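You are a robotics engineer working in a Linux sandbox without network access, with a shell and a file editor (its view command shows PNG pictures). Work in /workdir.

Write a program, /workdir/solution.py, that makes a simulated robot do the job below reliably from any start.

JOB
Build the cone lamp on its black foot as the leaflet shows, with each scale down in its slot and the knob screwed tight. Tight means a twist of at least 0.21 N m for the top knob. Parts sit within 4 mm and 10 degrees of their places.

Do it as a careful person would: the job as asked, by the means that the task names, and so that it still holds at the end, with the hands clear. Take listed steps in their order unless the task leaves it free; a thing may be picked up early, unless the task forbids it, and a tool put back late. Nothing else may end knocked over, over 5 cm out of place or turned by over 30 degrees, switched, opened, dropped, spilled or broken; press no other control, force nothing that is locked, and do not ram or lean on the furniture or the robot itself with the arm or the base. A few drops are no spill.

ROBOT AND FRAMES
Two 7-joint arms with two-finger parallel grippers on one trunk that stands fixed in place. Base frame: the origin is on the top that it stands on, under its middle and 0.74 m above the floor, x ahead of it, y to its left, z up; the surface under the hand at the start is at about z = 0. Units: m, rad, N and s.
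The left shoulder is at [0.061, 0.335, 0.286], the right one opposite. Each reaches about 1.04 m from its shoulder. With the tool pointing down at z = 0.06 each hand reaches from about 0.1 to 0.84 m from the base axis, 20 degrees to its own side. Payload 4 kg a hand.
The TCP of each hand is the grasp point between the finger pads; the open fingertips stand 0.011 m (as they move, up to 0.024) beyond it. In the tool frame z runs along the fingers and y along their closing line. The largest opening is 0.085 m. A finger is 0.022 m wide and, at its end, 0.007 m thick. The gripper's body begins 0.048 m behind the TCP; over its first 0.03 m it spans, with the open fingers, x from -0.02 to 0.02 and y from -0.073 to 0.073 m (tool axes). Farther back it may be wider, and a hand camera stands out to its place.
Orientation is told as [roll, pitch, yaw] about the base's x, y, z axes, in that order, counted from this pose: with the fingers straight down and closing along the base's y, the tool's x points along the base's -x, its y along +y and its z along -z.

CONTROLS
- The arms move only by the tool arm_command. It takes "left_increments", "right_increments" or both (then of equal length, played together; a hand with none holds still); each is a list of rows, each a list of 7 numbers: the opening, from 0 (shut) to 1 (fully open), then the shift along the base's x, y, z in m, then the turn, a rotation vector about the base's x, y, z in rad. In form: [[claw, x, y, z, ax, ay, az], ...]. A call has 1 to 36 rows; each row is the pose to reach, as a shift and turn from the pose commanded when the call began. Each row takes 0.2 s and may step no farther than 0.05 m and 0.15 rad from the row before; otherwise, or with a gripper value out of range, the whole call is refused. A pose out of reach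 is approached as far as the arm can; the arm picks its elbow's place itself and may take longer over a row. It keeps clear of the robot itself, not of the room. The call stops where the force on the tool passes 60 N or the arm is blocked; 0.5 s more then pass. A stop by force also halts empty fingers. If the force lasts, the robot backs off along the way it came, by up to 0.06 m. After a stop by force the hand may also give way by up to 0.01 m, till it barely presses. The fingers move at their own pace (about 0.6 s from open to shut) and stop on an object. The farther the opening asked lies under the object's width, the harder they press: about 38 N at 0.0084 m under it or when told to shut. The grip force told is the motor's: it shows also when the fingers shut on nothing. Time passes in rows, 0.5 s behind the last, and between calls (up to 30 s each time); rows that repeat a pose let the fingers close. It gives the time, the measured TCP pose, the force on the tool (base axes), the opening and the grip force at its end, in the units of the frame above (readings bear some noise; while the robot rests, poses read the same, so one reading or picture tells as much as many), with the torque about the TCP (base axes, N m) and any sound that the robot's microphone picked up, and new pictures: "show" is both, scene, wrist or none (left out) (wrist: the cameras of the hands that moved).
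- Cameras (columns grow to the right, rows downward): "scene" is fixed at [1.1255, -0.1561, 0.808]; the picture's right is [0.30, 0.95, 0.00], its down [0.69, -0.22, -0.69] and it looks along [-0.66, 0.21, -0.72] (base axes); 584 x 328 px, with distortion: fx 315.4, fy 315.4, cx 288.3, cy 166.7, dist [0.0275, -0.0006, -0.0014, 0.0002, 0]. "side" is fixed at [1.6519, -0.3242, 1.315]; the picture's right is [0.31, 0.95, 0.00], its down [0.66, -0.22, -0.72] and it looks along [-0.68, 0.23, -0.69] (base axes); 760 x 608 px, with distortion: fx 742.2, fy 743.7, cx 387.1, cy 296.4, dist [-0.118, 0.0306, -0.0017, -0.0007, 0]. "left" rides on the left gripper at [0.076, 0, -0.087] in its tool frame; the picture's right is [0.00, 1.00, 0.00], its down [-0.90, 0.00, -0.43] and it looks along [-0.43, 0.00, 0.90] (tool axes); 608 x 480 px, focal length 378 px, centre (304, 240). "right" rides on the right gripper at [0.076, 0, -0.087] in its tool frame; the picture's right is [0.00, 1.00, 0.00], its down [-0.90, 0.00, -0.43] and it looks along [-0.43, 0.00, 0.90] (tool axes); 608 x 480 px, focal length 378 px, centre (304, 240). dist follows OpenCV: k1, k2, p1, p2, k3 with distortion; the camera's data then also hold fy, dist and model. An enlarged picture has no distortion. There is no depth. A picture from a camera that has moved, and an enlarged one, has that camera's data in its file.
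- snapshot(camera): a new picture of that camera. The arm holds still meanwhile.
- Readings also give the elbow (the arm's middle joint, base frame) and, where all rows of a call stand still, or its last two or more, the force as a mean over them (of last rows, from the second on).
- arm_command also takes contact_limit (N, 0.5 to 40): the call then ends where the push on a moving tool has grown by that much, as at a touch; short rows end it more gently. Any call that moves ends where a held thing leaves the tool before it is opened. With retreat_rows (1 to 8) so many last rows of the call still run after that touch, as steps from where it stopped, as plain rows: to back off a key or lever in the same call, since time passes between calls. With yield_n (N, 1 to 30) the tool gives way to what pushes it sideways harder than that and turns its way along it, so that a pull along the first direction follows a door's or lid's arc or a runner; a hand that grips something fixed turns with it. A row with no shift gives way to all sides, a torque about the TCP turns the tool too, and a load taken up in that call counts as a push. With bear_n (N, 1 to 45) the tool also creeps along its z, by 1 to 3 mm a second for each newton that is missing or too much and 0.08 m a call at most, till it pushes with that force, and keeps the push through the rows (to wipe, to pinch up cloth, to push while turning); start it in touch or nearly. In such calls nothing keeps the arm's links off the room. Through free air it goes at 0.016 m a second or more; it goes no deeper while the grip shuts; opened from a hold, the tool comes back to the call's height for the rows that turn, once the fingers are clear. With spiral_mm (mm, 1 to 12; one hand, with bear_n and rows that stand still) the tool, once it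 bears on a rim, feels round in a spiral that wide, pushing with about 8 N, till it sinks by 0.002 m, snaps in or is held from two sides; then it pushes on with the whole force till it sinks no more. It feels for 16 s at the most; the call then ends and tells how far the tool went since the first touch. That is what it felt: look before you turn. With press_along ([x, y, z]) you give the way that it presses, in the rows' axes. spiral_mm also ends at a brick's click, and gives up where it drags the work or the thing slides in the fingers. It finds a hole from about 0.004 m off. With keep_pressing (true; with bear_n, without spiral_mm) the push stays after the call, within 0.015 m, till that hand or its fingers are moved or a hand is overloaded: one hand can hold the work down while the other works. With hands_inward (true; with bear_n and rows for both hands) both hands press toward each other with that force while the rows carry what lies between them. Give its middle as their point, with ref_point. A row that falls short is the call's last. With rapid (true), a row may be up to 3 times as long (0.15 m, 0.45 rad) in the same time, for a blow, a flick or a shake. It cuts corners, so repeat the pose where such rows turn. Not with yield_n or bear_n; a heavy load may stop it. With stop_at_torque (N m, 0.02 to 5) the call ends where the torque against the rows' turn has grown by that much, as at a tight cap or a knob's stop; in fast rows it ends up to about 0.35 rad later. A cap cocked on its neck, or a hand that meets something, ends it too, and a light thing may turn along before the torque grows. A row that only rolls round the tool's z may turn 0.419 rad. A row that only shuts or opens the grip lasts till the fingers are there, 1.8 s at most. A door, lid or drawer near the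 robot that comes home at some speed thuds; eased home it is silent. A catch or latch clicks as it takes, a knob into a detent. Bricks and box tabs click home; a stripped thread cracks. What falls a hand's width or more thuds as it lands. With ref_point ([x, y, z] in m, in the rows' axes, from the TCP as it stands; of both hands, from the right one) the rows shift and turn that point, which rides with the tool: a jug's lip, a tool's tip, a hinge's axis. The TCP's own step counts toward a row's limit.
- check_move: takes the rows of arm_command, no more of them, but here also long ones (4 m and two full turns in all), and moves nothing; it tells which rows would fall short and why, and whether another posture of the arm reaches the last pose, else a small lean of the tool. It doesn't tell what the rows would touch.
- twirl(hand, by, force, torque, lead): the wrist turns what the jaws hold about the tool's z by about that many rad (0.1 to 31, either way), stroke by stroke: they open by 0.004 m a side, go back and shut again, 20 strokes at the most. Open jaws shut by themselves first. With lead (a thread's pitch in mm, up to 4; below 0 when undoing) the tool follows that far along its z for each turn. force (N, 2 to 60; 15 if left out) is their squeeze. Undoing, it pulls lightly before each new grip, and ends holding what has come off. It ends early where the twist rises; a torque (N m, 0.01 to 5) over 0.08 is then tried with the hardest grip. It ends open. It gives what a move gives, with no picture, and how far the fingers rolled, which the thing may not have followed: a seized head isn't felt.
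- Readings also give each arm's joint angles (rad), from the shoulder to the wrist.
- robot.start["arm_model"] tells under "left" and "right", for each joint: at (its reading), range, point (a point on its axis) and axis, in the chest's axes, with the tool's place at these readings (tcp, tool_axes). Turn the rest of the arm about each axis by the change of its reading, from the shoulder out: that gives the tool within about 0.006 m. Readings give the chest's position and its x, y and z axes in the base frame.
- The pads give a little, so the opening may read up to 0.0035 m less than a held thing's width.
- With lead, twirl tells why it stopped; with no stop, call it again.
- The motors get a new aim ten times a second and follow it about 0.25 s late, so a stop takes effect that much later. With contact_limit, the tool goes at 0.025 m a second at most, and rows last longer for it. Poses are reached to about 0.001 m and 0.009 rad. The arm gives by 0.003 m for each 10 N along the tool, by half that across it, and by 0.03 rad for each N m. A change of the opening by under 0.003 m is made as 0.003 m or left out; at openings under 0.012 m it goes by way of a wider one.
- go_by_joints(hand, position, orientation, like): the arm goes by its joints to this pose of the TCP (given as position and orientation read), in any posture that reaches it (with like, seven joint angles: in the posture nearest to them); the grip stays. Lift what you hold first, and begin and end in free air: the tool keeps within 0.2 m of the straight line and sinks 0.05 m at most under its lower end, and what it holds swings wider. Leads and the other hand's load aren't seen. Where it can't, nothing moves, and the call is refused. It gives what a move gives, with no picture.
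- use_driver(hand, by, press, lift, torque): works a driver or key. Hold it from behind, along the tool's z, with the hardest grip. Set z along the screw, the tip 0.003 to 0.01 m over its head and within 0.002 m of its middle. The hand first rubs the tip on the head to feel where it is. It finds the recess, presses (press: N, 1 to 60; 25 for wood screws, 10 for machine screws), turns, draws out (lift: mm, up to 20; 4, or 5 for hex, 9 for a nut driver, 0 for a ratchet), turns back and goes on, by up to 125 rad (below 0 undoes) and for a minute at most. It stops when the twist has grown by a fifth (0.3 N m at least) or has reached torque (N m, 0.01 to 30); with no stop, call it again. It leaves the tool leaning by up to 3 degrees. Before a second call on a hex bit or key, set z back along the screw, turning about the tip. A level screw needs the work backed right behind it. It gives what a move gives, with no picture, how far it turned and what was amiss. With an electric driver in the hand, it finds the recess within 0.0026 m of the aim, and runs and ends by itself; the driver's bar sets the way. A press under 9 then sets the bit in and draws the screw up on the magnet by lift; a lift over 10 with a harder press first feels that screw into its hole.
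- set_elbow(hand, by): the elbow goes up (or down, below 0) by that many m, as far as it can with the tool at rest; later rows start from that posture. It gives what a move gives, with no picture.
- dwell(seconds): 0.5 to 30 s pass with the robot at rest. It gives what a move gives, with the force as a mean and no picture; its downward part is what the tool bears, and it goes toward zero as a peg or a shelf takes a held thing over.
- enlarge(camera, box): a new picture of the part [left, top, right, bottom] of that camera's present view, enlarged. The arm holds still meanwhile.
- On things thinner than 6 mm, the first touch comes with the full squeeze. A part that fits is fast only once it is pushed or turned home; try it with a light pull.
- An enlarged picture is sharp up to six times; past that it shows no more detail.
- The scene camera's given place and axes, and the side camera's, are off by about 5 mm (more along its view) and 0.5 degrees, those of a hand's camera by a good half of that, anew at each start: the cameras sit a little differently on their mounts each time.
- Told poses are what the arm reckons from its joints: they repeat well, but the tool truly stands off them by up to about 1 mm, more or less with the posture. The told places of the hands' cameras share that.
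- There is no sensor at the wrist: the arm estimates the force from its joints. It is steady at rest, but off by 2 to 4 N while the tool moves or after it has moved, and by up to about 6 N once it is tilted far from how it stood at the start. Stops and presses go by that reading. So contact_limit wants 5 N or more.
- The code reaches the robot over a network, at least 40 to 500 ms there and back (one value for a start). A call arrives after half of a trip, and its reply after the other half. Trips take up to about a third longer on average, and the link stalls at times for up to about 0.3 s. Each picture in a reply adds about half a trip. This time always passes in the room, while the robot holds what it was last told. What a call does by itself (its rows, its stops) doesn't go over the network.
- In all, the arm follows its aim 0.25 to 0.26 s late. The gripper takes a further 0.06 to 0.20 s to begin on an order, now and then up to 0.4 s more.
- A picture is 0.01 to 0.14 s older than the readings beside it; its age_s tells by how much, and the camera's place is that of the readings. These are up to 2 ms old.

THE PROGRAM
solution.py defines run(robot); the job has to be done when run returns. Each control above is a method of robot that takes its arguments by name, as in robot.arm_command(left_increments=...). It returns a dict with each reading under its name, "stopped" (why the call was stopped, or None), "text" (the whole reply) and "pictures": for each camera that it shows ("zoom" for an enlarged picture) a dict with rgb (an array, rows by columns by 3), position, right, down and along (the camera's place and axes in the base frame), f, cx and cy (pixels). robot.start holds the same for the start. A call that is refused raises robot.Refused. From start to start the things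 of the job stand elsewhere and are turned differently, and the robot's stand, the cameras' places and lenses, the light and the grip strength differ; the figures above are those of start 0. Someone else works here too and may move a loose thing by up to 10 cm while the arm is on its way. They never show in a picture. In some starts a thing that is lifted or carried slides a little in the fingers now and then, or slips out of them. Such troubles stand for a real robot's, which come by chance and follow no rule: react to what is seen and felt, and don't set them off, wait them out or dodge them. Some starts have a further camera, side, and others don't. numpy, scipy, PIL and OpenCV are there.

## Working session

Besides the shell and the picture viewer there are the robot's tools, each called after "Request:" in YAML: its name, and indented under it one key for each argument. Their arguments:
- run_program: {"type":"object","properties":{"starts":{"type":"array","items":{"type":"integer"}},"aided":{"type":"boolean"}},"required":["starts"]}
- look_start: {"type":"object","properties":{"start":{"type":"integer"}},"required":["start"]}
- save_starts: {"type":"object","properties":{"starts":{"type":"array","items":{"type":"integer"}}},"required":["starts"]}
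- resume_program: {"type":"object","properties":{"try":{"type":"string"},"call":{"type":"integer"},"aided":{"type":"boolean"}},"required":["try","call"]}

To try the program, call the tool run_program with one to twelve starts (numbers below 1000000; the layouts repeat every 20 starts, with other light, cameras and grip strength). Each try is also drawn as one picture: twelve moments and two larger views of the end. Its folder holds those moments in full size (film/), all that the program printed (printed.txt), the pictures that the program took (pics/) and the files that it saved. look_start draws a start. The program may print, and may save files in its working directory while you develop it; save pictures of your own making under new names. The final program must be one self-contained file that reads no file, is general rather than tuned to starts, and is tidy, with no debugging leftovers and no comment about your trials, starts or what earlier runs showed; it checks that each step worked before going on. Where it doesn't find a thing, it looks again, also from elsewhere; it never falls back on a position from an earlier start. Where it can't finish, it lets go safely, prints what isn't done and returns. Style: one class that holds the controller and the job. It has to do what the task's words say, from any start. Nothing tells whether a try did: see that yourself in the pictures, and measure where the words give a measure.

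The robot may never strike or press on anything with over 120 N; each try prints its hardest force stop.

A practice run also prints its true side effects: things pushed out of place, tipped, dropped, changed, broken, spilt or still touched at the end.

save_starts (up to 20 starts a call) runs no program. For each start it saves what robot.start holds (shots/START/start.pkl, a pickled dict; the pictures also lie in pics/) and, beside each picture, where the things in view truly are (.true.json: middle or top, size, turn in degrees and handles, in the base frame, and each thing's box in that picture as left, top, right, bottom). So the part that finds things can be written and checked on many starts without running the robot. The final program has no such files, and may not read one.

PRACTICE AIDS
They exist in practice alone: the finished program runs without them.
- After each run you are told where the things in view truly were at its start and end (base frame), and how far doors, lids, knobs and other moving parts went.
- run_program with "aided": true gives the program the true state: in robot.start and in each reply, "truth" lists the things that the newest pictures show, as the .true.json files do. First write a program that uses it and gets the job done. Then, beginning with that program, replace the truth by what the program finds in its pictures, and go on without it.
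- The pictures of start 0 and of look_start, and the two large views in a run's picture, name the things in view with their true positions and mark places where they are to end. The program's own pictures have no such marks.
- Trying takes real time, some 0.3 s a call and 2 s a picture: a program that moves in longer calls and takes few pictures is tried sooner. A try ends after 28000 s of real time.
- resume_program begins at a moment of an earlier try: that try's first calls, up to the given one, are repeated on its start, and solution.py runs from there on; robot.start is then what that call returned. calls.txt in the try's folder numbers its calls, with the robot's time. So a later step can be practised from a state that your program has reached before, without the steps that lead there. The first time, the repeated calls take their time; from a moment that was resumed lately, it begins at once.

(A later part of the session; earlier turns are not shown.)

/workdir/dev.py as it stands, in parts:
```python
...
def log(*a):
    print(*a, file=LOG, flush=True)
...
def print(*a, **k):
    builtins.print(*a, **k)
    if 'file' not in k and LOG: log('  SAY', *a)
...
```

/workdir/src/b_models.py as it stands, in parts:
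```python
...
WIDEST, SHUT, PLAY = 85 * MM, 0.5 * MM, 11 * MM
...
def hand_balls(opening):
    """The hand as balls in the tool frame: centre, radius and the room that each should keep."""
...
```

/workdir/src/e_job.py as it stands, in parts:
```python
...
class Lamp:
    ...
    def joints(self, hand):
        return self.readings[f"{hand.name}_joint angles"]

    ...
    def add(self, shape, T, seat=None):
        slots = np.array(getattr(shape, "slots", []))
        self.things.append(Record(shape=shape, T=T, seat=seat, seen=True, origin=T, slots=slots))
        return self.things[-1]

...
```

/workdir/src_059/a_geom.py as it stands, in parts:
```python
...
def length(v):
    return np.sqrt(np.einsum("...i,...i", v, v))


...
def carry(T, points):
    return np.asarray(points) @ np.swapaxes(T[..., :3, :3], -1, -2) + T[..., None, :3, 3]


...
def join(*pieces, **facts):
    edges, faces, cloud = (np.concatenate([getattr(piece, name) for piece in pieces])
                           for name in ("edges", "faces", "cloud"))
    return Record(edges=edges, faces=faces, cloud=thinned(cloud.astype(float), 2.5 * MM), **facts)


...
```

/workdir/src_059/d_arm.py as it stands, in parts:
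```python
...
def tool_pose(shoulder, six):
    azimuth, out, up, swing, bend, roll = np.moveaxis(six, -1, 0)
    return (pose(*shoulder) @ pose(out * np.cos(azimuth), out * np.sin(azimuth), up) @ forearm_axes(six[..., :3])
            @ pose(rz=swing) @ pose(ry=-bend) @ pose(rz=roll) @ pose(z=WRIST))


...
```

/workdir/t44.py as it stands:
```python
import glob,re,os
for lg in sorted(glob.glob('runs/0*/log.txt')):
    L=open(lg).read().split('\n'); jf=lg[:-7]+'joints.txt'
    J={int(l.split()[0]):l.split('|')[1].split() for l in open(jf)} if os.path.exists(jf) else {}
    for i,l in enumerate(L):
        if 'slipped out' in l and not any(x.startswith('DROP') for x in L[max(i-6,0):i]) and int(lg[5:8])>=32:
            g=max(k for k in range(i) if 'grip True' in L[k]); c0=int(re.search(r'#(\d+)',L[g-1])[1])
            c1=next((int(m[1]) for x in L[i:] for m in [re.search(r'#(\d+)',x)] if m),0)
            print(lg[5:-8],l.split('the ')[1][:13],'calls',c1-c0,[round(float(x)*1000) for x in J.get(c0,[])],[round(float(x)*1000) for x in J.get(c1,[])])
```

Request:
run_program:
  starts: [248,249,250,251,252,253,254,257]

```text
start 248: the program ran to its end; ended at 4556 s after 1802 calls; force stops 0; side effects: none; picture: runs/060_start248/film.png
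truly, at the start (base frame, m): light sleeve middle [0.507, 0.039, 0.052], turned -45.0 degrees; large lamp ring middle [0.651, -0.064, 0.029], turned 135.0 degrees; large veneer scale middle [0.743, -0.135, 0.069], turned 135.0 degrees; large veneer scale middle [0.673, -0.206, 0.069], turned 135.0 degrees; large veneer scale middle [0.602, -0.277, 0.069], turned 135.0 degrees; large veneer scale middle [0.791, -0.183, 0.069], turned -45.0 degrees; large veneer scale middle [0.72, -0.253, 0.069], turned -45.0 degrees; large veneer scale middle [0.65, -0.324, 0.069], turned -45.0 degrees; medium lamp ring middle [0.511, -0.213, 0.027], turned -160.0 degrees; medium veneer scale middle [0.28, 0.328, 0.078], turned 135.0 degrees; medium veneer scale middle [0.209, 0.258, 0.078], turned 135.0 degrees; medium veneer scale middle [0.138, 0.187, 0.078], turned 135.0 degrees; medium veneer scale middle [0.335, 0.273, 0.078], turned -45.0 degrees; medium veneer scale middle [0.265, 0.202, 0.078], turned -45.0 degrees; medium veneer scale middle [0.194, 0.131, 0.078], turned -45.0 degrees; small lamp ring middle [0.627, 0.1, 0.011], turned 98.0 degrees
truly, at the end (base frame, m): light sleeve middle [0.439, -0.028, 0.071], turned -46.0 degrees; large lamp ring middle [0.439, -0.028, 0.134], turned -165.0 degrees; large veneer scale middle [0.377, -0.045, 0.092], turned -165.0 degrees; large veneer scale middle [0.484, -0.073, 0.092], turned -44.0 degrees; large veneer scale middle [0.423, -0.09, 0.092], turned -104.0 degrees; large veneer scale middle [0.394, 0.017, 0.092], turned 135.0 degrees; large veneer scale middle [0.456, 0.033, 0.092], turned 73.0 degrees; large veneer scale middle [0.5, -0.012, 0.092], turned 14.0 degrees; medium lamp ring middle [0.438, -0.028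, 0.171], turned 135.0 degrees; medium veneer scale middle [0.135, 0.437, 0.02], turned 159.0 degrees; medium veneer scale middle [0.453, -0.086, 0.141], turned -76.0 degrees; medium veneer scale middle [0.48, 0.013, 0.141], turned 45.0 degrees; medium veneer scale middle [0.345, 0.198, 0.031], turned 135.0 degrees; medium veneer scale middle [0.496, -0.044, 0.141], turned -16.0 degrees; medium veneer scale middle [0.381, -0.013, 0.141], turned 165.0 degrees; small lamp ring middle [0.438, -0.028, 0.194], turned 134.0 degrees
giveup 1 there is no way to take the fallen medium scale
giveup 2 there is no way to take the fallen small scale

start 249: the program ran to its end; ended at 3425 s after 1748 calls; force stops 0; side effects: none; picture: runs/060_start249/film.png
truly, at the start (base frame, m): light sleeve middle [0.468, 0.113, 0.052], turned 123.0 degrees; large lamp ring middle [0.653, -0.095, 0.029], turned -133.0 degrees; large veneer scale middle [0.743, -0.135, 0.069], turned 135.0 degrees; large veneer scale middle [0.673, -0.206, 0.069], turned 135.0 degrees; large veneer scale middle [0.602, -0.277, 0.069], turned 135.0 degrees; large veneer scale middle [0.791, -0.183, 0.069], turned -45.0 degrees; large veneer scale middle [0.72, -0.253, 0.069], turned -45.0 degrees; large veneer scale middle [0.65, -0.324, 0.069], turned -45.0 degrees; medium lamp ring middle [0.499, -0.18, 0.027], turned -86.0 degrees; medium veneer scale middle [0.28, 0.328, 0.078], turned 135.0 degrees; medium veneer scale middle [0.209, 0.258, 0.078], turned 135.0 degrees; medium veneer scale middle [0.138, 0.187, 0.078], turned 135.0 degrees; medium veneer scale middle [0.335, 0.273, 0.078], turned -45.0 degrees; medium veneer scale middle [0.265, 0.202, 0.078], turned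 -45.0 degrees; medium veneer scale middle [0.194, 0.131, 0.078], turned -45.0 degrees; small lamp ring middle [0.548, 0.069, 0.014], turned 135.0 degrees
truly, at the end (base frame, m): light sleeve middle [0.438, -0.028, 0.071], turned 137.0 degrees; large lamp ring middle [0.439, -0.028, 0.134], turned -164.0 degrees; large veneer scale middle [0.377, -0.045, 0.092], turned -164.0 degrees; large veneer scale middle [0.5, -0.011, 0.092], turned 16.0 degrees; large veneer scale middle [0.484, -0.073, 0.092], turned -44.0 degrees; large veneer scale middle [0.393, 0.016, 0.092], turned 136.0 degrees; large veneer scale middle [0.454, 0.034, 0.092], turned 77.0 degrees; large veneer scale middle [0.423, -0.09, 0.092], turned -105.0 degrees; medium lamp ring middle [0.439, -0.028, 0.171], turned -104.0 degrees; medium veneer scale middle [0.381, -0.013, 0.141], turned 166.0 degrees; medium veneer scale middle [0.423, 0.029, 0.141], turned 105.0 degrees; medium veneer scale middle [0.48, 0.015, 0.141], turned 47.0 degrees; medium veneer scale middle [0.496, -0.042, 0.141], turned -14.0 degrees; medium veneer scale middle [0.397, -0.07, 0.141], turned -135.0 degrees; medium veneer scale middle [0.455, -0.085, 0.141], turned -74.0 degrees; small lamp ring middle [0.439, -0.028, 0.194], turned 14.0 degrees

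start 250: the program ran to its end; ended at 4674 s after 2197 calls; force stops 0; side effects: lamp small ring on the floor; picture: runs/060_start250/film.png
truly, at the start (base frame, m): light sleeve middle [0.543, 0.033, 0.052], turned 27.0 degrees; large lamp ring middle [0.651, -0.064, 0.029], turned 135.0 degrees; large veneer scale middle [0.743, -0.135, 0.069], turned 135.0 degrees; large veneer scale middle [0.673, -0.206, 0.069], turned 135.0 degrees; large veneer scale middle [0.602, -0.277, 0.069], turned 135.0 degrees; large veneer scale middle [0.791, -0.183, 0.069], turned -45.0 degrees; large veneer scale middle [0.72, -0.253, 0.069], turned -45.0 degrees; large veneer scale middle [0.65, -0.324, 0.069], turned -45.0 degrees; medium lamp ring middle [0.511, -0.172, 0.027], turned 36.0 degrees; medium veneer scale middle [0.28, 0.328, 0.078], turned 135.0 degrees; medium veneer scale middle [0.209, 0.258, 0.078], turned 135.0 degrees; medium veneer scale middle [0.138, 0.187, 0.078], turned 135.0 degrees; medium veneer scale middle [0.335, 0.273, 0.078], turned -45.0 degrees; medium veneer scale middle [0.265, 0.202, 0.078], turned -45.0 degrees; medium veneer scale middle [0.194, 0.131, 0.078], turned -45.0 degrees; small lamp ring middle [0.602, 0.124, 0.011], turned 139.0 degrees
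truly, at the end (base frame, m): light sleeve middle [0.438, -0.029, 0.072], turned 24.0 degrees; large lamp ring middle [0.439, -0.028, 0.134], turned -164.0 degrees; large veneer scale middle [0.377, -0.046, 0.092], turned -164.0 degrees; large veneer scale middle [0.5, -0.011, 0.092], turned 16.0 degrees; large veneer scale middle [0.484, -0.073, 0.092], turned -45.0 degrees; large veneer scale middle [0.393, 0.016, 0.092], turned 137.0 degrees; large veneer scale middle [0.454, 0.033, 0.092], turned 76.0 degrees; large veneer scale middle [0.423, -0.09, 0.092], turned -105.0 degrees; medium lamp ring middle [0.439, -0.028, 0.172], turned 15.0 degrees; medium veneer scale middle [0.424, 0.029, 0.141], turned 104.0 degrees; medium veneer scale middle [0.724, -0.257, 0.078], turned -44.0 degrees; medium veneer scale middle [0.154, 0.172, 0.074], turned 135.0 degrees; medium veneer scale middle [0.453, -0.085, 0.141], turned -76.0 degrees; medium veneer scale middle [0.397, -0.07, 0.141], turned -135.0 degrees; medium veneer scale middle [0.496, -0.044, 0.141], turned -14.0 degrees; small lamp ring middle [0.564, 0.215, -0.735], turned -149.0 degrees
giveup 1 there is no way to take the fallen medium scale

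start 251: the program ran to its end; ended at 1495 s after 828 calls; force stops 0; side effects: none; picture: runs/060_start251/film.png
truly, at the start (base frame, m): light sleeve middle [0.564, -0.01, 0.052], turned -106.0 degrees; large lamp ring middle [0.651, -0.064, 0.029], turned 135.0 degrees; large veneer scale middle [0.743, -0.135, 0.069], turned 135.0 degrees; large veneer scale middle [0.673, -0.206, 0.069], turned 135.0 degrees; large veneer scale middle [0.602, -0.277, 0.069], turned 135.0 degrees; large veneer scale middle [0.791, -0.183, 0.069], turned -45.0 degrees; large veneer scale middle [0.72, -0.253, 0.069], turned -45.0 degrees; large veneer scale middle [0.65, -0.324, 0.069], turned -45.0 degrees; medium lamp ring middle [0.516, -0.216, 0.027], turned 140.0 degrees; medium veneer scale middle [0.28, 0.328, 0.078], turned 135.0 degrees; medium veneer scale middle [0.209, 0.258, 0.078], turned 135.0 degrees; medium veneer scale middle [0.138, 0.187, 0.078], turned 135.0 degrees; medium veneer scale middle [0.335, 0.273, 0.078], turned -45.0 degrees; medium veneer scale middle [0.265, 0.202, 0.078], turned -45.0 degrees; medium veneer scale middle [0.194, 0.131, 0.078], turned -45.0 degrees; small lamp ring middle [0.6, 0.07, 0.014], turned -171.0 degrees
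truly, at the end (base frame, m): light sleeve middle [0.439, -0.029, 0.072], turned -112.0 degrees; large lamp ring middle [0.439, -0.028, 0.134], turned -167.0 degrees; large veneer scale middle [0.377, -0.044, 0.092], turned -165.0 degrees; large veneer scale middle [0.421, -0.09, 0.092], turned -107.0 degrees; large veneer scale middle [0.457, 0.033, 0.092], turned 74.0 degrees; large veneer scale middle [0.395, 0.017, 0.092], turned 135.0 degrees; large veneer scale middle [0.483, -0.075, 0.092], turned -47.0 degrees; large veneer scale middle [0.501, -0.014, 0.092], turned 13.0 degrees; medium lamp ring middle [0.439, -0.029, 0.172], turned 75.0 degrees; medium veneer scale middle [0.381, -0.013, 0.141], turned 164.0 degrees; medium veneer scale middle [0.128, 0.356, 0.022], turned 55.0 degrees; medium veneer scale middle [0.424, 0.029, 0.141], turned 104.0 degrees; medium veneer scale middle [0.496, -0.044, 0.141], turned -15.0 degrees; medium veneer scale middle [0.48, 0.013, 0.141], turned 46.0 degrees; medium veneer scale middle [0.454, -0.085, 0.141], turned -74.0 degrees; small lamp ring middle [0.6, 0.07, 0.014], turned -171.0 degrees

start 252: the program ran to its end; ended at 1505 s after 824 calls; force stops 0; side effects: none; picture: runs/060_start252/film.png
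truly, at the start (base frame, m): light sleeve middle [0.599, 0.026, 0.052], turned -148.0 degrees; large lamp ring middle [0.65, -0.081, 0.029], turned 117.0 degrees; large veneer scale middle [0.708, -0.171, 0.069], turned 135.0 degrees; large veneer scale middle [0.637, -0.241, 0.069], turned 135.0 degrees; large veneer scale middle [0.567, -0.312, 0.069], turned 135.0 degrees; large veneer scale middle [0.756, -0.218, 0.069], turned -45.0 degrees; large veneer scale middle [0.685, -0.289, 0.069], turned -45.0 degrees; large veneer scale middle [0.614, -0.36, 0.069], turned -45.0 degrees; medium lamp ring middle [0.547, -0.176, 0.027], turned -60.0 degrees; medium veneer scale middle [0.245, 0.293, 0.078], turned 135.0 degrees; medium veneer scale middle [0.174, 0.222, 0.078], turned 135.0 degrees; medium veneer scale middle [0.103, 0.151, 0.078], turned 135.0 degrees; medium veneer scale middle [0.3, 0.237, 0.078], turned -45.0 degrees; medium veneer scale middle [0.229, 0.167, 0.078], turned -45.0 degrees; medium veneer scale middle [0.159, 0.096, 0.078], turned -45.0 degrees; small lamp ring middle [0.513, 0.046, 0.014], turned 135.0 degrees
truly, at the end (base frame, m): light sleeve middle [0.403, -0.063, 0.071], turned -175.0 degrees; large lamp ring middle [0.403, -0.063, 0.134], turned -166.0 degrees; large veneer scale middle [0.342, -0.078, 0.092], turned -166.0 degrees; large veneer scale middle [0.447, -0.109, 0.092], turned -47.0 degrees; large veneer scale middle [0.36, -0.017, 0.092], turned 132.0 degrees; large veneer scale middle [0.386, -0.124, 0.092], turned -106.0 degrees; large veneer scale middle [0.465, -0.048, 0.092], turned 14.0 degrees; large veneer scale middle [0.421, -0.002, 0.092], turned 74.0 degrees; medium lamp ring middle [0.403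, -0.064, 0.171], turned -45.0 degrees; medium veneer scale middle [0.46, -0.079, 0.141], turned -15.0 degrees; medium veneer scale middle [0.388, -0.006, 0.141], turned 105.0 degrees; medium veneer scale middle [0.445, -0.022, 0.141], turned 45.0 degrees; medium veneer scale middle [0.346, -0.048, 0.141], turned 164.0 degrees; medium veneer scale middle [0.418, -0.121, 0.141], turned -75.0 degrees; medium veneer scale middle [0.362, -0.105, 0.141], turned -135.0 degrees; small lamp ring middle [0.403, -0.064, 0.194], turned 15.0 degrees

start 253: the program ran to its end; ended at 3524 s after 1520 calls; force stops 0; side effects: none; picture: runs/060_start253/film.png
truly, at the start (base frame, m): light sleeve middle [0.635, 0.069, 0.052], turned -137.0 degrees; large lamp ring middle [0.651, -0.064, 0.029], turned 135.0 degrees; large veneer scale middle [0.743, -0.135, 0.069], turned 135.0 degrees; large veneer scale middle [0.673, -0.206, 0.069], turned 135.0 degrees; large veneer scale middle [0.602, -0.277, 0.069], turned 135.0 degrees; large veneer scale middle [0.791, -0.183, 0.069], turned -45.0 degrees; large veneer scale middle [0.72, -0.253, 0.069], turned -45.0 degrees; large veneer scale middle [0.65, -0.324, 0.069], turned -45.0 degrees; medium lamp ring middle [0.541, -0.173, 0.027], turned 135.0 degrees; medium veneer scale middle [0.28, 0.328, 0.078], turned 135.0 degrees; medium veneer scale middle [0.209, 0.258, 0.078], turned 135.0 degrees; medium veneer scale middle [0.138, 0.187, 0.078], turned 135.0 degrees; medium veneer scale middle [0.335, 0.273, 0.078], turned -45.0 degrees; medium veneer scale middle [0.265, 0.202, 0.078], turned -45.0 degrees; medium veneer scale middle [0.194, 0.131, 0.078], turned -45.0 degrees; small lamp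 ring middle [0.409, 0.124, 0.014], turned 113.0 degrees
truly, at the end (base frame, m): light sleeve middle [0.438, -0.029, 0.071], turned -153.0 degrees; large lamp ring middle [0.438, -0.028, 0.134], turned -164.0 degrees; large veneer scale middle [0.377, -0.046, 0.092], turned -164.0 degrees; large veneer scale middle [0.484, -0.073, 0.092], turned -44.0 degrees; large veneer scale middle [0.5, -0.011, 0.092], turned 16.0 degrees; large veneer scale middle [0.393, 0.016, 0.092], turned 136.0 degrees; large veneer scale middle [0.454, 0.033, 0.092], turned 76.0 degrees; large veneer scale middle [0.423, -0.09, 0.092], turned -104.0 degrees; medium lamp ring middle [0.438, -0.028, 0.171], turned 75.0 degrees; medium veneer scale middle [0.495, -0.044, 0.141], turned -15.0 degrees; medium veneer scale middle [0.453, -0.085, 0.141], turned -75.0 degrees; medium veneer scale middle [0.48, 0.013, 0.141], turned 45.0 degrees; medium veneer scale middle [0.381, -0.013, 0.141], turned 165.0 degrees; medium veneer scale middle [0.424, 0.029, 0.141], turned 104.0 degrees; medium veneer scale middle [0.396, -0.07, 0.141], turned -136.0 degrees; small lamp ring middle [0.438, -0.028, 0.194], turned 15.0 degrees
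giveup 2 there is no way to take the fallen small scale

start 254: the program ran to its end; ended at 6103 s after 2565 calls; force stops 0; side effects: none; picture: runs/060_start254/film.png
truly, at the start (base frame, m): light sleeve middle [0.523, 0.031, 0.052], turned -94.0 degrees; large lamp ring middle [0.651, -0.064, 0.029], turned 135.0 degrees; large veneer scale middle [0.743, -0.135, 0.069], turned 135.0 degrees; large veneer scale middle [0.673, -0.206, 0.069], turned 135.0 degrees; large veneer scale middle [0.602, -0.277, 0.069], turned 135.0 degrees; large veneer scale middle [0.791, -0.183, 0.069], turned -45.0 degrees; large veneer scale middle [0.72, -0.253, 0.069], turned -45.0 degrees; large veneer scale middle [0.65, -0.324, 0.069], turned -45.0 degrees; medium lamp ring middle [0.53, -0.117, 0.027], turned -44.0 degrees; medium veneer scale middle [0.28, 0.328, 0.078], turned 135.0 degrees; medium veneer scale middle [0.209, 0.258, 0.078], turned 135.0 degrees; medium veneer scale middle [0.138, 0.187, 0.078], turned 135.0 degrees; medium veneer scale middle [0.335, 0.273, 0.078], turned -45.0 degrees; medium veneer scale middle [0.265, 0.202, 0.078], turned -45.0 degrees; medium veneer scale middle [0.194, 0.131, 0.078], turned -45.0 degrees; small lamp ring middle [0.614, 0.111, 0.011], turned -55.0 degrees
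truly, at the end (base frame, m): light sleeve middle [0.439, -0.028, 0.071], turned -92.0 degrees; large lamp ring middle [0.439, -0.028, 0.134], turned -165.0 degrees; large veneer scale middle [0.483, -0.073, 0.092], turned -46.0 degrees; large veneer scale middle [0.5, -0.012, 0.092], turned 15.0 degrees; large veneer scale middle [0.422, -0.089, 0.092], turned -104.0 degrees; large veneer scale middle [0.394, 0.017, 0.092], turned 135.0 degrees; large veneer scale middle [0.836, -0.328, 0.029], turned -178.0 degrees; large veneer scale middle [0.455, 0.034, 0.092], turned 75.0 degrees; medium lamp ring middle [0.438, -0.028, 0.171], turned -105.0 degrees; medium veneer scale middle [0.381, -0.013, 0.141], turned 167.0 degrees; medium veneer scale middle [0.397, -0.07, 0.141], turned -135.0 degrees; medium veneer scale middle [0.227, 0.275, 0.029], turned 60.0 degrees; medium veneer scale middle [0.454, -0.085, 0.141], turned -76.0 degrees; medium veneer scale middle [0.278, 0.202, 0.031], turned 55.0 degrees; medium veneer scale middle [0.495, -0.044, 0.141], turned -16.0 degrees; small lamp ring middle [0.439, -0.028, 0.194], turned 14.0 degrees
giveup 0 there is no way to take the fallen large scale
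giveup 1 there is no way to take the fallen medium scale
giveup 2 not all small scales sit in their slots

start 257: the program ran to its end; ended at 3888 s after 1802 calls; force stops 0; side effects: none; picture: runs/060_start257/film.png
truly, at the start (base frame, m): light sleeve middle [0.54, 0.013, 0.052], turned 175.0 degrees; large lamp ring middle [0.651, -0.064, 0.029], turned 135.0 degrees; large veneer scale middle [0.743, -0.135, 0.069], turned 135.0 degrees; large veneer scale middle [0.673, -0.206, 0.069], turned 135.0 degrees; large veneer scale middle [0.602, -0.277, 0.069], turned 135.0 degrees; large veneer scale middle [0.791, -0.183, 0.069], turned -45.0 degrees; large veneer scale middle [0.72, -0.253, 0.069], turned -45.0 degrees; large veneer scale middle [0.65, -0.324, 0.069], turned -45.0 degrees; medium lamp ring middle [0.572, -0.165, 0.027], turned -56.0 degrees; medium veneer scale middle [0.28, 0.328, 0.078], turned 135.0 degrees; medium veneer scale middle [0.209, 0.258, 0.078], turned 135.0 degrees; medium veneer scale middle [0.138, 0.187, 0.078], turned 135.0 degrees; medium veneer scale middle [0.335, 0.273, 0.078], turned -45.0 degrees; medium veneer scale middle [0.265, 0.202, 0.078], turned -45.0 degrees; medium veneer scale middle [0.194, 0.131, 0.078], turned -45.0 degrees; small lamp ring middle [0.329, 0.053, 0.014], turned 64.0 degrees
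truly, at the end (base frame, m): light sleeve middle [0.438, -0.029, 0.071], turned 170.0 degrees; large lamp ring middle [0.438, -0.028, 0.134], turned -166.0 degrees; large veneer scale middle [0.377, -0.044, 0.092], turned -165.0 degrees; large veneer scale middle [0.5, -0.013, 0.092], turned 14.0 degrees; large veneer scale middle [0.456, 0.033, 0.092], turned 73.0 degrees; large veneer scale middle [0.394, 0.017, 0.092], turned 134.0 degrees; large veneer scale middle [0.422, -0.09, 0.092], turned -105.0 degrees; large veneer scale middle [0.483, -0.074, 0.092], turned -46.0 degrees; medium lamp ring middle [0.438, -0.028, 0.171], turned -105.0 degrees; medium veneer scale middle [0.125, 0.295, 0.03], turned 148.0 degrees; medium veneer scale middle [0.479, 0.014, 0.141], turned 46.0 degrees; medium veneer scale middle [0.069, 0.267, 0.022], turned -116.0 degrees; medium veneer scale middle [0.453, -0.086, 0.141], turned -77.0 degrees; medium veneer scale middle [0.268, 0.172, 0.03], turned 129.0 degrees; medium veneer scale middle [0.381, -0.014, 0.141], turned 167.0 degrees; small lamp ring middle [0.438, -0.028, 0.194], turned 134.0 degrees
giveup 1 the left hand was stopped on its way
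giveup 2 there is no way to take the fallen small scale
```

```bash
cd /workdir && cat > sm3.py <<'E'
import sys,glob,re
for f in sorted(glob.glob(f'/workdir/runs/{sys.argv[1]}*/log.txt')):
    out=[];seen=set()
    for l in open(f):
        l=l.strip(); t=None
        if m:=re.match(r'(DROP|proof) (\w)\w+ ?(\w)?\w* \[.*yaw (\S+) lean (\S+) kit \[\[(.*)\]\](?: moved \S+ (\S+))?',l):
            k=[round(float(x)) for x in m[6].split()]; nm=m[2]+(m[3] or '')
            if m[1]=='DROP': t=f"\n DROP {nm} {k[0]},{k[1]},{k[2]}"
            else:
                key=(nm,round(k[0]/6),round(k[1]/6)); 
                if not any((nm,key[1]+a,key[2]+b) in seen for a in(-1,0,1) for b in (-1,0,1)): t=f"{nm}@{k[0]},{k[1]},{k[2]} y{float(m[4])+45:.0f} l{float(m[5]):.0f}"+('?' if float(m[7])<.45 else ''); seen.add(key)
        elif m:=re.match(r'drags (\S+) way \[(.*?)\]',l): t='push'+','.join(str(round(float(x))) for x in m[2].split())
        elif re.match(r'hand_over|carry_off|lay_down',l): t={'h':'HO','c':'co','l':'LD'}[l[0]]
        elif l.startswith('GIVEUP'): t='GIVEUP'
        elif l.startswith('SAY') and 'slipped' not in l: t='!'+re.sub(r'SAY (Trying again: )?|the |there is |(small|medium|large) scale ?|\.','',l)[:22]
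        elif 'Traceback' in l: t='TRACE'
        if t and t!='co' and not (t[0]=='!' and t in out[-3:]): out.append(t)
    print('==',f.split('/')[-2],' '.join(out))
E
python sm3.py 060
```

```text
== 060_start248 
 DROP ls 319,10,324 ls@316,15,107 y-1 l70 HO 
 DROP ms -309,100,311 ms@-208,30,17 y182 l90 
 DROP ms -342,100,311 ms@-516,87,6 y203 l71 
 DROP ms -343,-100,312 ms@-341,-100,101 y179 l1 !no way to take fallen  GIVEUP 
 DROP ss -174,-100,289 ss@-80,-46,25 y134 l145 push0,-32 push0,-32 push-10,-18 push0,-32 ss@-69,-64,26 y159 l144 push-10,-18 !no way to take fallen  GIVEUP !The lamp is built and 
== 060_start249 k@12,-183,34 y118 l150 HO 
 DROP ls 344,2,292 ls@542,2,15 y-71 l179 HO 
 DROP ls 313,108,329 ls@124,100,17 y187 l69 push54,94 ls@155,168,17 y89 l89 HO 
 DROP ls 341,0,122 ls@341,0,102 y-2 l0 
 DROP ms -342,-1,257 ms@-410,131,25 y-66 l142 HO !left hand was stopped  HO HO HO !left hand was stopped  HO 
 DROP ss -174,-100,231 ss@-172,-100,106 y-1 l22 
 DROP ss -139,-4,288 ss@-168,-17,15 y38 l90 push-5,-20 push-8,-31 push-8,-31 push0,207 ss@-160,113,18 y92 l26 HO !The lamp is built and 
== 060_start250 
 DROP ls 305,12,324 ls@165,1,26 y174 l139 HO 
 DROP ms -341,99,284 ms@-331,80,83 y204 l63? ms@-331,90,85 y204 l70? !was not found ms@-328,53,39 y160 l129? ms@-533,205,15 y100 l139 HO ms@254,-66,23 y16 l179 HO 
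 DROP ms -341,-100,256 ms@-347,-101,107 y180 l51 push0,-32 !no way to take fallen  push0,-32 GIVEUP !left hand was stopped  LD LD !small ring was not fou sr@21,162,28 y-107 l96? sr@-155,5,1 y150 l1? !Stopping: small ring w
== 060_start251 
 DROP ls 341,29,130 ls@349,29,109 y-0 l39 
 DROP ms -336,0,311 !row 1 steps farther th !Stopping: row 1 steps 
== 060_start252 
 DROP ls 284,61,330 ls@283,56,16 y147 l70 HO 
 DROP ms -341,-1,229 ms@-344,0,107 y180 l21 !The lamp is built and 
== 060_start253 HO 
 DROP ls 342,-100,251 ls@343,-100,107 y-0 l18 
 DROP ms -342,-100,230 ms@-341,-100,101 y181 l1 
 DROP ss -140,-88,288 ss@-167,-98,90 y183 l57? push-18,10 ss@-152,-91,24 y185 l154 push-18,10 push-14,14 
 DROP ss -174,86,125 !no way to take fallen  GIVEUP !The lamp is built and 
== 060_start254 
 DROP ls 310,2,225 ls@177,-116,15 y187 l70 HO 
 DROP ls 344,3,294 ls@517,55,17 y-133 l139 
 DROP ls 342,-100,250 ls@342,-100,101 y2 l0 !no way to take fallen  GIVEUP 
 DROP ms -336,100,311 ms@-484,96,6 y176 l71 HO 
 DROP ms -308,-1,284 ms@-250,-5,17 y98 l91 
 DROP ms -319,-85,310 ms@-356,-5,16 y106 l70 push-12,-43 push-9,-32 !no way to take fallen  GIVEUP 
 DROP ss -174,-101,289 ss@-15,-148,15 y222 l90 push32,0 push-32,0 push-32,0 push-20,0 push-17,-29 push44,-12 ss@19,-148,15 y18 l71 push0,-33 push-45,0 push-8,-31 push-18,-10 push-14,14 push-14,14 push-28,-16 ss@-3,-150,15 y68 l90 push44,-12 ss@28,-159,14 y2 l70 push-28,-16 push-18,-10 push-32,0 ss@12,-162,15 y-49 l90 push0,-20 push18,-10 push32,-9 push-14,-14 GIVEUP !The lamp is built and 
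== 060_start257 push32,121 sr@-100,45,9 y153 l0 
 DROP ls 342,-1,122 ls@341,0,102 y1 l0 
 DROP ms -341,100,311 ms@-446,0,14 y-123 l138 
 DROP ms -299,-2,311 ms@-229,-22,25 y175 l142 
 DROP ms -308,-100,284 ms@-196,-166,20 y-54 l117 HO 
 DROP ms -319,-83,311 ms@-453,-68,9 y-71 l89 !left hand was stopped  GIVEUP 
 DROP ss -159,0,289 ss@-66,6,24 y87 l179 push-80,-21 ss@-79,-5,24 y108 l143 push-44,-12 ss@-85,-17,17 y126 l90 push-5,-20 push-8,-31 push5,-20 push-23,-39 ss@-94,-36,17 y170 l90 push-16,-28 push0,-46 !no way to take fallen  GIVEUP !The lamp is built and 
```

```bash
cd /workdir && grep -B7 -m1 "row 1 steps" runs/060_start251/log.txt | cut -c1-260; tail -5 runs/060_start251/joints.txt; tail -3 runs/060_start251/calls.txt | cut -c1-300; for s in 249 250 257; do grep -B1 "stopped on its way" runs/060_start$s/log.txt | grep -v -e SAY -e '^--' | cut -c1-230 | head -4; done; python t44.py 2>&1 | tail -40
```

```text
    refine medium scale v83 [ 1.1  1.  -0.4  1.6  3.1  4.7] share 0.08 n 566
    refine medium scale v83 [ 1.1  1.  -0.4  1.6  3.1  4.7] share 0.08 n 566
    refine medium scale v83 [0.9 1.2 0.8 2.  2.8 6.7] share 0.08 n 570
    refine medium scale v83 [-1.1 -0.1  1.5 -2.9  0.8  2.5] share 0.05 n 561
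    detect medium scale v83 [0. 0. 0.] yaw 0.0 lean 0.0 share 0.00 n 0
      #586 arm_command  ["left hand out of reach, approached as far as the arm can: row 4 (row 4: the arm would meet the robot's body; short by 0.0 m and 0.105 rad)"]
      #587 arm_command  ["left hand out of reach, approached as far as the arm can: row 1 (row 1: the arm would meet the robot's body; short by 0.0 m and 0.105 rad)"]
  SAY Trying again: row 1 steps farther than a row can; nothing moved.
815 left 0.143 -0.295 0.136 2.129 0.086 1.649 -2.786 | 0.1394 0.355 0.3153 | 0.02 0.18 0.32 0.06 1.65 -2.75 | -0.059 0.3529 0.689
816 left 0.143 -0.295 0.136 2.129 0.086 1.649 -2.786 | 0.1394 0.355 0.3154 | 0.02 0.18 0.32 0.06 1.65 -2.75 | -0.059 0.3529 0.689
818 left 0.143 -0.295 0.136 2.129 0.086 1.649 -2.786 | 0.1394 0.355 0.3154 | 0.02 0.18 0.32 0.06 1.65 -2.75 | -0.059 0.3529 0.689
819 left -1.899 -0.641 -1.194 2.0 -0.213 1.684 -3.06 | 0.2017 0.3374 0.296 | -0.06 0.28 0.29 0.03 1.59 2.29 | 0.134 0.084 0.62
820 left -1.984 -0.744 -0.956 1.77 -0.161 1.969 -2.773 | 0.2012 0.3375 0.384 | -0.06 0.27 0.38 0.03 1.88 2.3 | 0.1689 0.0619 0.592
819 1484.0 s arm_command
820 1485.3 s arm_command
821 1495.3 s go_by_joints
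hand_over medium scale #901 t=1633 cpu=217
insert_scale medium ring #905 t=1645 cpu=218
hand_over medium scale #961 t=1731 cpu=221
search medium scale #965 t=1743 cpu=221
      #1698 arm_command  ['left hand out of reach, approached as far as the arm can: row 5 (row 5: joint 1 at its end (1 is at the shoulder); short by 0.005 m and 0.0 rad)']
      #1710 arm_command  ['left hand out of reach, approached as far as the arm can: row 11 (row 11: joint 1 at its end (1 is at the shoulder); short by 0.039 m and 0.087 rad)']
      #810 arm_command  ["left hand out of reach, approached as far as the arm can: row 14 (row 14: the arm would meet the robot's body; short by 0.004 m and 0.052 rad)"]
      #838 arm_command  ["left hand out of reach, approached as far as the arm can: row 14 (row 14: the arm would meet the robot's body; short by 0.004 m and 0.052 rad)"]
      #866 arm_command  ["left hand out of reach, approached as far as the arm can: row 14 (row 14: the arm would meet the robot's body; short by 0.004 m and 0.052 rad)"]
      #894 arm_command  ["left hand out of reach, approached as far as the arm can: row 14 (row 14: the arm would meet the robot's body; short by 0.004 m and 0.052 rad)"]
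032_start37 large scale s calls 3 [605, -279, 133] [548, -231, 145]
034_start56 small ring sl calls 4 [516, 176, 31] [516, 176, 257]
034_start56 small ring sl calls 4 [521, 199, 29] [521, 199, 250]
034_start60 knob slipped  calls 4 [568, 43, 52] [568, 43, 242]
036_start69 medium ring s calls 3 [503, -183, 50] [504, -183, 96]
036_start69 small ring sl calls 4 [580, 81, 32] [580, 81, 188]
037_start67 knob slipped  calls 8 [693, 26, 42] []
037_start69 knob slipped  calls 4 [552, -170, 52] [552, -170, 201]
040_start113 knob slipped  calls 5 [453, 99, 55] [440, 90, 294]
047_start122 small ring sl calls 4 [594, -158, 32] [594, -158, 272]
047_start122 small ring sl calls 3 [611, 42, 32] [610, 42, 77]
047_start127 sleeve slippe calls 4 [485, 236, 90] [485, 236, 142]
047_start133 medium scale  calls 3 [314, 294, 128] [314, 294, 174]
050_start121 large ring sl calls 4 [651, -70, 48] [650, -70, 94]
051_start151 large ring sl calls 5 [651, -72, 49] [651, -72, 198]
051_start151 small ring sl calls 10 [560, 72, 32] [439, -15, 254]
051_start159 knob slipped  calls 5 [444, 234, 53] [454, 243, 216]
052_start174 sleeve slippe calls 5 [532, 42, 89] [532, 42, 330]
052_start174 medium scale  calls 4 [244, 222, 129] [244, 222, 173]
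054_start207 sleeve slippe calls 4 [485, 236, 90] [485, 235, 135]
054_start215 sleeve slippe calls 4 [614, 104, 88] [614, 104, 133]
054_start215 small ring sl calls 10 [388, 316, 32] [440, -29, 253]
057_start241 medium ring s calls 4 [534, -206, 48] [533, -206, 94]
057_start242 sleeve slippe calls 5 [547, 71, 89] [547, 71, 267]
057_start242 large ring sl calls 4 [650, -71, 49] [650, -71, 95]
057_start242 medium ring s calls 4 [520, -185, 49] [520, -184, 94]
057_start243 large scale s calls 5 [632, -308, 127] [633, -308, 257]
057_start244 medium scale  calls 4 [161, 164, 128] [160, 164, 173]
059_start242 medium scale  calls 5 [385, 317, 37] [414, 356, 280]
059_start243 medium scale  calls 4 [300, 307, 128] [300, 307, 174]
059_start245 medium scale  calls 5 [205, 118, 43] [204, 118, 198]
059_start246 medium scale  calls 3 [430, 270, 42] [436, 290, 45]
060_start249 knob slipped  calls 5 [368, -103, 52] [367, -103, 216]
060_start250 medium scale  calls 6 [620, -294, 128] [563, -157, 337]
060_start250 small ring sl calls 38 [605, 127, 30] [551, 183, 307]
```

```bash
cd /workdir && cat > t74.py <<'E'
from vo import *
sh=np.array([0.0605,0.3354,0.2857])
for run,ns in (('059_start243',(588,589)),('060_start251',(585,586,587,815)),('060_start257',(809,810))):
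    for l in open(f'runs/{run}/joints.txt'):
        if int(l.split()[0]) in ns:
            p=l.split('|'); T=tool_pose(sh,np.array(p[2].split(),float)); T[:3,3]=np.array(p[1].split(),float); b=hand_balls(WIDEST); c=carry(T,b[:,:3])
            g=np.hypot(length(c[:,:2]-sh[:2]),np.maximum(c[:,2]-sh[2],0))-b[:,3]; k=g.argmin()
            print(run,l.strip()[:200].split('|')[0],p[2],'gap to axis',round(g[k]*1000),(b[k,:4]*1000).round(),(c[k]*1000).round())
E
python t74.py; grep -B6 -m1 "stopped on its way" runs/060_start249/log.txt | cut -c1-200;  awk '$1>=899 && $1<=906' runs/060_start249/joints.txt; awk '$1>=1690 && $1<=1699' runs/060_start250/joints.txt
```

```text
059_start243 588 left -0.222 -0.496 -0.389 2.239 -0.012 1.405 0.578   -0.62 0.13 0.31 0.13 1.43 0.05  gap to axis 80 [ -7.  58. -29.  13.] [119. 267. 308.]
059_start243 589 left 1.112 -0.44 0.131 2.274 0.166 1.445 0.38   -0.9 0.13 0.3 0.12 1.42 0.48  gap to axis 53 [ -7.  58. -29.  13.] [ 88. 279. 307.]
060_start251 585 left 0.145 -0.297 0.122 2.131 0.089 1.648 -2.998   -0.0 0.18 0.32 0.06 1.64 -2.97  gap to axis 67 [  7. -46.   7.   4.] [122. 311. 310.]
060_start251 586 left 0.25 -0.3 0.209 2.131 0.093 1.651 -2.768   0.02 0.18 0.32 0.06 1.64 -2.69  gap to axis 58 [  7. -46.   7.   4.] [112. 316. 314.]
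060_start251 587 left 0.25 -0.3 0.209 2.131 0.093 1.651 -2.77   0.02 0.18 0.32 0.06 1.64 -2.69  gap to axis 58 [  7. -46.   7.   4.] [112. 316. 314.]
060_start251 815 left 0.143 -0.295 0.136 2.129 0.086 1.649 -2.786   0.02 0.18 0.32 0.06 1.65 -2.75  gap to axis 60 [  7. -46.   7.   4.] [114. 315. 314.]
060_start257 809 left -0.117 -0.082 0.223 1.932 -0.028 1.459 -0.241   0.34 0.27 0.33 -0.05 1.46 -0.24  gap to axis 196 [ -7. -46.   7.   4.] [237. 427. 308.]
060_start257 810 left 0.827 -0.304 0.119 2.126 0.084 1.648 -2.738   -0.68 0.18 0.32 0.06 1.64 -2.7  gap to axis 63 [  7. -46.   7.   4.] [ 92. 285. 316.]
    locate medium scale v126 [-0.3 -0.   0.2 -0.  -0.3  0.2] share 0.86 n 109
    locate medium scale v127 [ 1.2  1.1  1.3  0.1 -0.2  0.6] share 0.73 n 69
    locate medium scale v128 [ 3.   0.6  1.  -0.5 -0.2  1. ] share 0.69 n 123
   proof medium scale [270.6 383.1  25.4] yaw -111.3 lean 142.3 kit [[-410.   131.1   25.4]] moved 0.5 0.70
   plan medium scale at [270.6 383.1  25.4] yaw -111.3 lean 142.3: none
hand_over medium scale #901 t=1633 cpu=217
  SAY Trying again: the left hand was stopped on its way.
899 left 0.133 0.243 0.613 1.742 -0.162 1.377 -0.059 | 0.3777 0.4326 0.275 | 0.34 0.38 0.29 -0.05 1.36 -0.23 | 0.1641 0.3229 0.6929
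900 left 0.134 0.241 0.613 1.742 -0.161 1.377 -0.059 | 0.3777 0.4321 0.2751 | 0.34 0.38 0.29 -0.04 1.36 -0.23 | 0.1638 0.323 0.6939
902 left 0.134 0.241 0.613 1.742 -0.161 1.377 -0.059 | 0.3777 0.4321 0.2751 | 0.34 0.38 0.29 -0.04 1.36 -0.23 | 0.1638 0.323 0.6939
903 left -0.276 0.328 0.377 1.772 -0.288 1.627 1.456 | 0.3117 0.4049 0.272 | 0.55 0.4 0.25 -0.23 1.59 1.33 | 0.191 0.373 0.6829
904 left -0.845 0.627 -0.106 1.894 -0.4 1.81 2.847 | 0.2592 0.3543 0.278 | 0.76 0.42 0.09 -0.42 1.82 2.9 | 0.219 0.5181 0.6269
905 left -1.112 1.145 -0.468 1.871 -0.166 1.379 2.782 | 0.2567 0.3546 0.1045 | 0.78 0.42 -0.1 -0.42 1.48 -3.12 | 0.2238 0.6751 0.4621
906 left -1.204 0.723 -0.681 1.841 -0.326 1.545 2.791 | 0.3092 0.36 0.2523 | 0.75 0.43 0.1 -0.51 1.7 -3.14 | 0.152 0.5891 0.604
1690 left 2.991 -0.846 1.831 0.724 0.709 1.819 0.059 | 0.605 0.1266 0.3875 | -0.26 0.56 0.4 -0.21 1.74 0.43 | 0.3698 0.3629 0.5689
1691 left 1.841 -0.456 1.538 1.442 0.463 1.698 -0.063 | 0.4204 0.4194 0.4005 | 0.23 0.37 0.42 0.0 1.59 0.41 | 0.1189 0.5 0.6658
1692 left 1.834 -0.456 1.532 1.445 0.461 1.696 -0.063 | 0.4198 0.4196 0.4003 | 0.23 0.37 0.42 0.0 1.59 0.41 | 0.118 0.5 0.6661
1693 left 1.836 -0.456 1.532 1.445 0.461 1.698 -0.063 | 0.4198 0.4197 0.4003 | 0.23 0.37 0.42 0.0 1.59 0.41 | 0.118 0.5 0.6661
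1694 left 2.93 -0.665 1.827 1.548 0.651 1.429 -0.358 | 0.4384 0.0847 0.2712 | -0.59 0.45 0.29 0.0 1.25 0.2 | 0.312 0.37 0.6211
1695 left 2.932 -0.684 1.84 1.587 0.67 1.388 -0.375 | 0.4384 0.0848 0.2537 | -0.59 0.45 0.28 0.0 1.2 0.2 | 0.3181 0.3709 0.616
1698 left 3.058 -0.888 1.639 1.478 0.883 1.567 -0.588 | 0.4398 0.0326 0.2538 | -0.67 0.48 0.28 -0.01 1.24 0.12 | 0.3821 0.3451 0.556
1699 left 3.061 -0.838 1.637 1.407 0.838 1.618 -0.548 | 0.4418 0.0335 0.2867 | -0.66 0.48 0.31 -0.01 1.33 0.11 | 0.368 0.3431 0.5721
```

```bash
cd /workdir && grep -h go_by runs/05[1-9]*/calls.txt runs/060*/calls.txt | awk '{$1="";$2="";print}' | sort | uniq -c; grep go_by runs/060_start250/calls.txt | tr '\n' ';'; echo; awk '$2=="left" && $1>=1640 && $1<=1692' runs/060_start250/joints.txt | cut -d'|' -f1-3 | awk 'NR%2==0'; grep -E '^[a-z]|SAY|DROP|#1[67]' runs/060_start250/log.txt | awk '/thread small ring/{f=1} f' | head -24 | cut -c1-170
```

```text
    700   s go_by_joints
2 7.5 s go_by_joints;496 897.3 s go_by_joints;575 1054.7 s go_by_joints;664 1269.0 s go_by_joints;751 1454.1 s go_by_joints;1074 2010.9 s go_by_joints;1153 2179.9 s go_by_joints;1234 2355.2 s go_by_joints;1301 2497.5 s go_by_joints;1354 2617.5 s go_by_joints;1417 2768.8 s go_by_joints;1484 2914.8 s go_by_joints;1547 3062.0 s go_by_joints;1614 3204.0 s go_by_joints;1725 3447.8 s go_by_joints;1867 3793.7 s go_by_joints;2078 4342.2 s go_by_joints;
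1641 left 0.85 -0.333 -0.119 2.203 -0.11 0.838 0.148 | 0.204 0.0747 0.3093 | -1.06 0.17 0.3 -0.0 0.83 0.0 
1644 left 1.241 -0.34 0.129 2.059 0.017 1.244 1.361 | 0.1642 0.1281 0.3313 | -1.06 0.18 0.35 -0.04 1.24 1.43 
1646 left 1.614 -0.351 0.372 1.998 0.01 1.609 2.454 | 0.1103 0.2001 0.3473 | -1.05 0.19 0.37 -0.08 1.61 2.69 
1649 left 1.29 -0.333 0.173 2.005 -0.113 1.443 1.442 | 0.1105 0.1485 0.346 | -1.04 0.18 0.37 -0.17 1.45 1.53 
1652 left 1.29 -0.335 0.175 2.005 -0.113 1.443 1.445 | 0.1105 0.1486 0.3461 | -1.03 0.18 0.37 -0.17 1.45 1.54 
1654 left 0.981 0.145 0.209 1.698 -0.063 1.473 -0.178 | 0.2681 0.0965 0.3133 | -0.82 0.37 0.33 -0.04 1.47 -0.23 
1657 left 0.981 0.145 0.208 1.698 -0.061 1.473 -0.178 | 0.2678 0.0966 0.3134 | -0.82 0.37 0.33 -0.04 1.47 -0.23 
1659 left 0.621 -0.316 0.461 2.082 -0.024 1.414 -1.161 | 0.2283 0.2927 0.313 | 0.01 0.2 0.33 -0.15 1.43 -0.94 
1662 left 1.168 -0.375 0.527 2.042 0.035 1.503 -0.005 | 0.1939 0.2443 0.3307 | -0.37 0.19 0.35 -0.12 1.51 0.32 
1664 left 2.382 -0.569 0.653 1.967 0.171 1.703 1.925 | 0.1089 0.2042 0.3614 | -1.05 0.19 0.38 -0.08 1.66 2.68 
1667 left 2.382 -0.569 0.653 1.969 0.171 1.703 1.925 | 0.1088 0.2045 0.3612 | -1.05 0.19 0.38 -0.08 1.66 2.68 
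1669 left 1.913 -0.442 0.499 1.97 0.047 1.489 1.107 | 0.1087 0.1526 0.3621 | -1.02 0.18 0.38 -0.18 1.51 1.54 
1672 left 1.592 -0.133 0.609 1.855 -0.038 1.503 0.527 | 0.1813 0.126 0.3433 | -0.91 0.28 0.36 -0.1 1.51 0.61 
1674 left 1.482 0.147 0.799 1.688 -0.122 1.527 -0.072 | 0.2655 0.0997 0.3282 | -0.82 0.36 0.35 -0.04 1.52 -0.22 
1677 left 1.031 -0.438 0.665 2.047 0.091 1.473 -1.419 | 0.226 0.2965 0.3284 | 0.04 0.19 0.35 -0.15 1.49 -0.94 
1680 left 1.035 -0.436 0.667 2.046 0.091 1.475 -1.415 | 0.2261 0.2966 0.3285 | 0.03 0.2 0.35 -0.14 1.49 -0.93 
1682 left 2.908 -1.21 1.986 1.208 0.857 1.326 -0.077 | 0.6031 0.1276 0.0714 | -0.27 0.61 0.09 -0.21 1.14 0.54 
1685 left 2.92 -1.279 2.012 1.196 0.888 1.29 -0.07 | 0.6049 0.1266 0.03 | -0.26 0.61 0.05 -0.22 1.09 0.56 
1687 left 2.918 -1.262 2.002 1.192 0.878 1.307 -0.07 | 0.6046 0.127 0.0422 | -0.26 0.61 0.06 -0.21 1.11 0.55 
1689 left 2.99 -0.846 1.831 0.728 0.709 1.817 0.059 | 0.6053 0.1271 0.3865 | -0.25 0.56 0.4 -0.21 1.73 0.43 
1691 left 1.841 -0.456 1.538 1.442 0.463 1.698 -0.063 | 0.4204 0.4194 0.4005 | 0.23 0.37 0.42 0.0 1.59 0.41 
thread small ring #1679 t=3352 cpu=974
    feel #1685 True off [0.1 0.  0.2] F [3.2 1.6 1.4] M [1.6 3.2 4.7]
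    feel #1687 True off [-0.2  0.4  0.2] F [2.8 2.5 0.5] M [0.3 3.4 4.4]
      #1698 arm_command  ['left hand out of reach, approached as far as the arm can: row 5 (row 5: joint 1 at its end (1 is at the shoulder); short by 0.005 m and 0.0 rad
  SAY Trying again: the left hand was stopped on its way.
stow  #1698 t=3400 cpu=976
      #1699 arm_command  ['left hand out of reach, approached as far as the arm can: row 2 (row 2: joint 1 at its end (1 is at the shoulder); short by 0.031 m and 0.017 r
      #1704 arm_command  ['left hand out of reach, approached as far as the arm can: row 11 (row 11: joint 1 at its end (1 is at the shoulder); short by 0.036 m and 0.07 
lay_down  #1704 t=3410 cpu=976
      #1705 arm_command  ['left hand out of reach, approached as far as the arm can: row 1 (row 1: joint 1 at its end (1 is at the shoulder); short by 0.023 m and 0.0 rad
      #1710 arm_command  ['left hand out of reach, approached as far as the arm can: row 11 (row 11: joint 1 at its end (1 is at the shoulder); short by 0.039 m and 0.087
  SAY Trying again: the left hand was stopped on its way.
stow  #1710 t=3420 cpu=976
      #1711 arm_command  ['left hand out of reach, approached as far as the arm can: row 1 (row 1: joint 1 at its end (1 is at the shoulder); short by 0.028 m and 0.0 rad
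      #1716 arm_command  ['left hand out of reach, approached as far as the arm can: row 11 (row 11: joint 1 at its end (1 is at the shoulder); short by 0.035 m and 0.087
lay_down  #1716 t=3429 cpu=977
      #1717 arm_command  ['left hand out of reach, approached as far as the arm can: row 1 (row 1: joint 1 at its end (1 is at the shoulder); short by 0.028 m and 0.0 rad
      #1722 arm_command stopped in row 8 (left hand): the held thing left the tool; the commanded pose is now the measured one ['heard: thud']
      #1723 arm_command  ['heard: thud']
  SAY Trying again: the small ring slipped out of the fingers.
thread small ring #1723 t=3438 cpu=977
search small ring #1723 t=3438 cpu=977
  SAY Trying again: the small ring was not found.
thread small ring #1807 t=3645 cpu=1137
```

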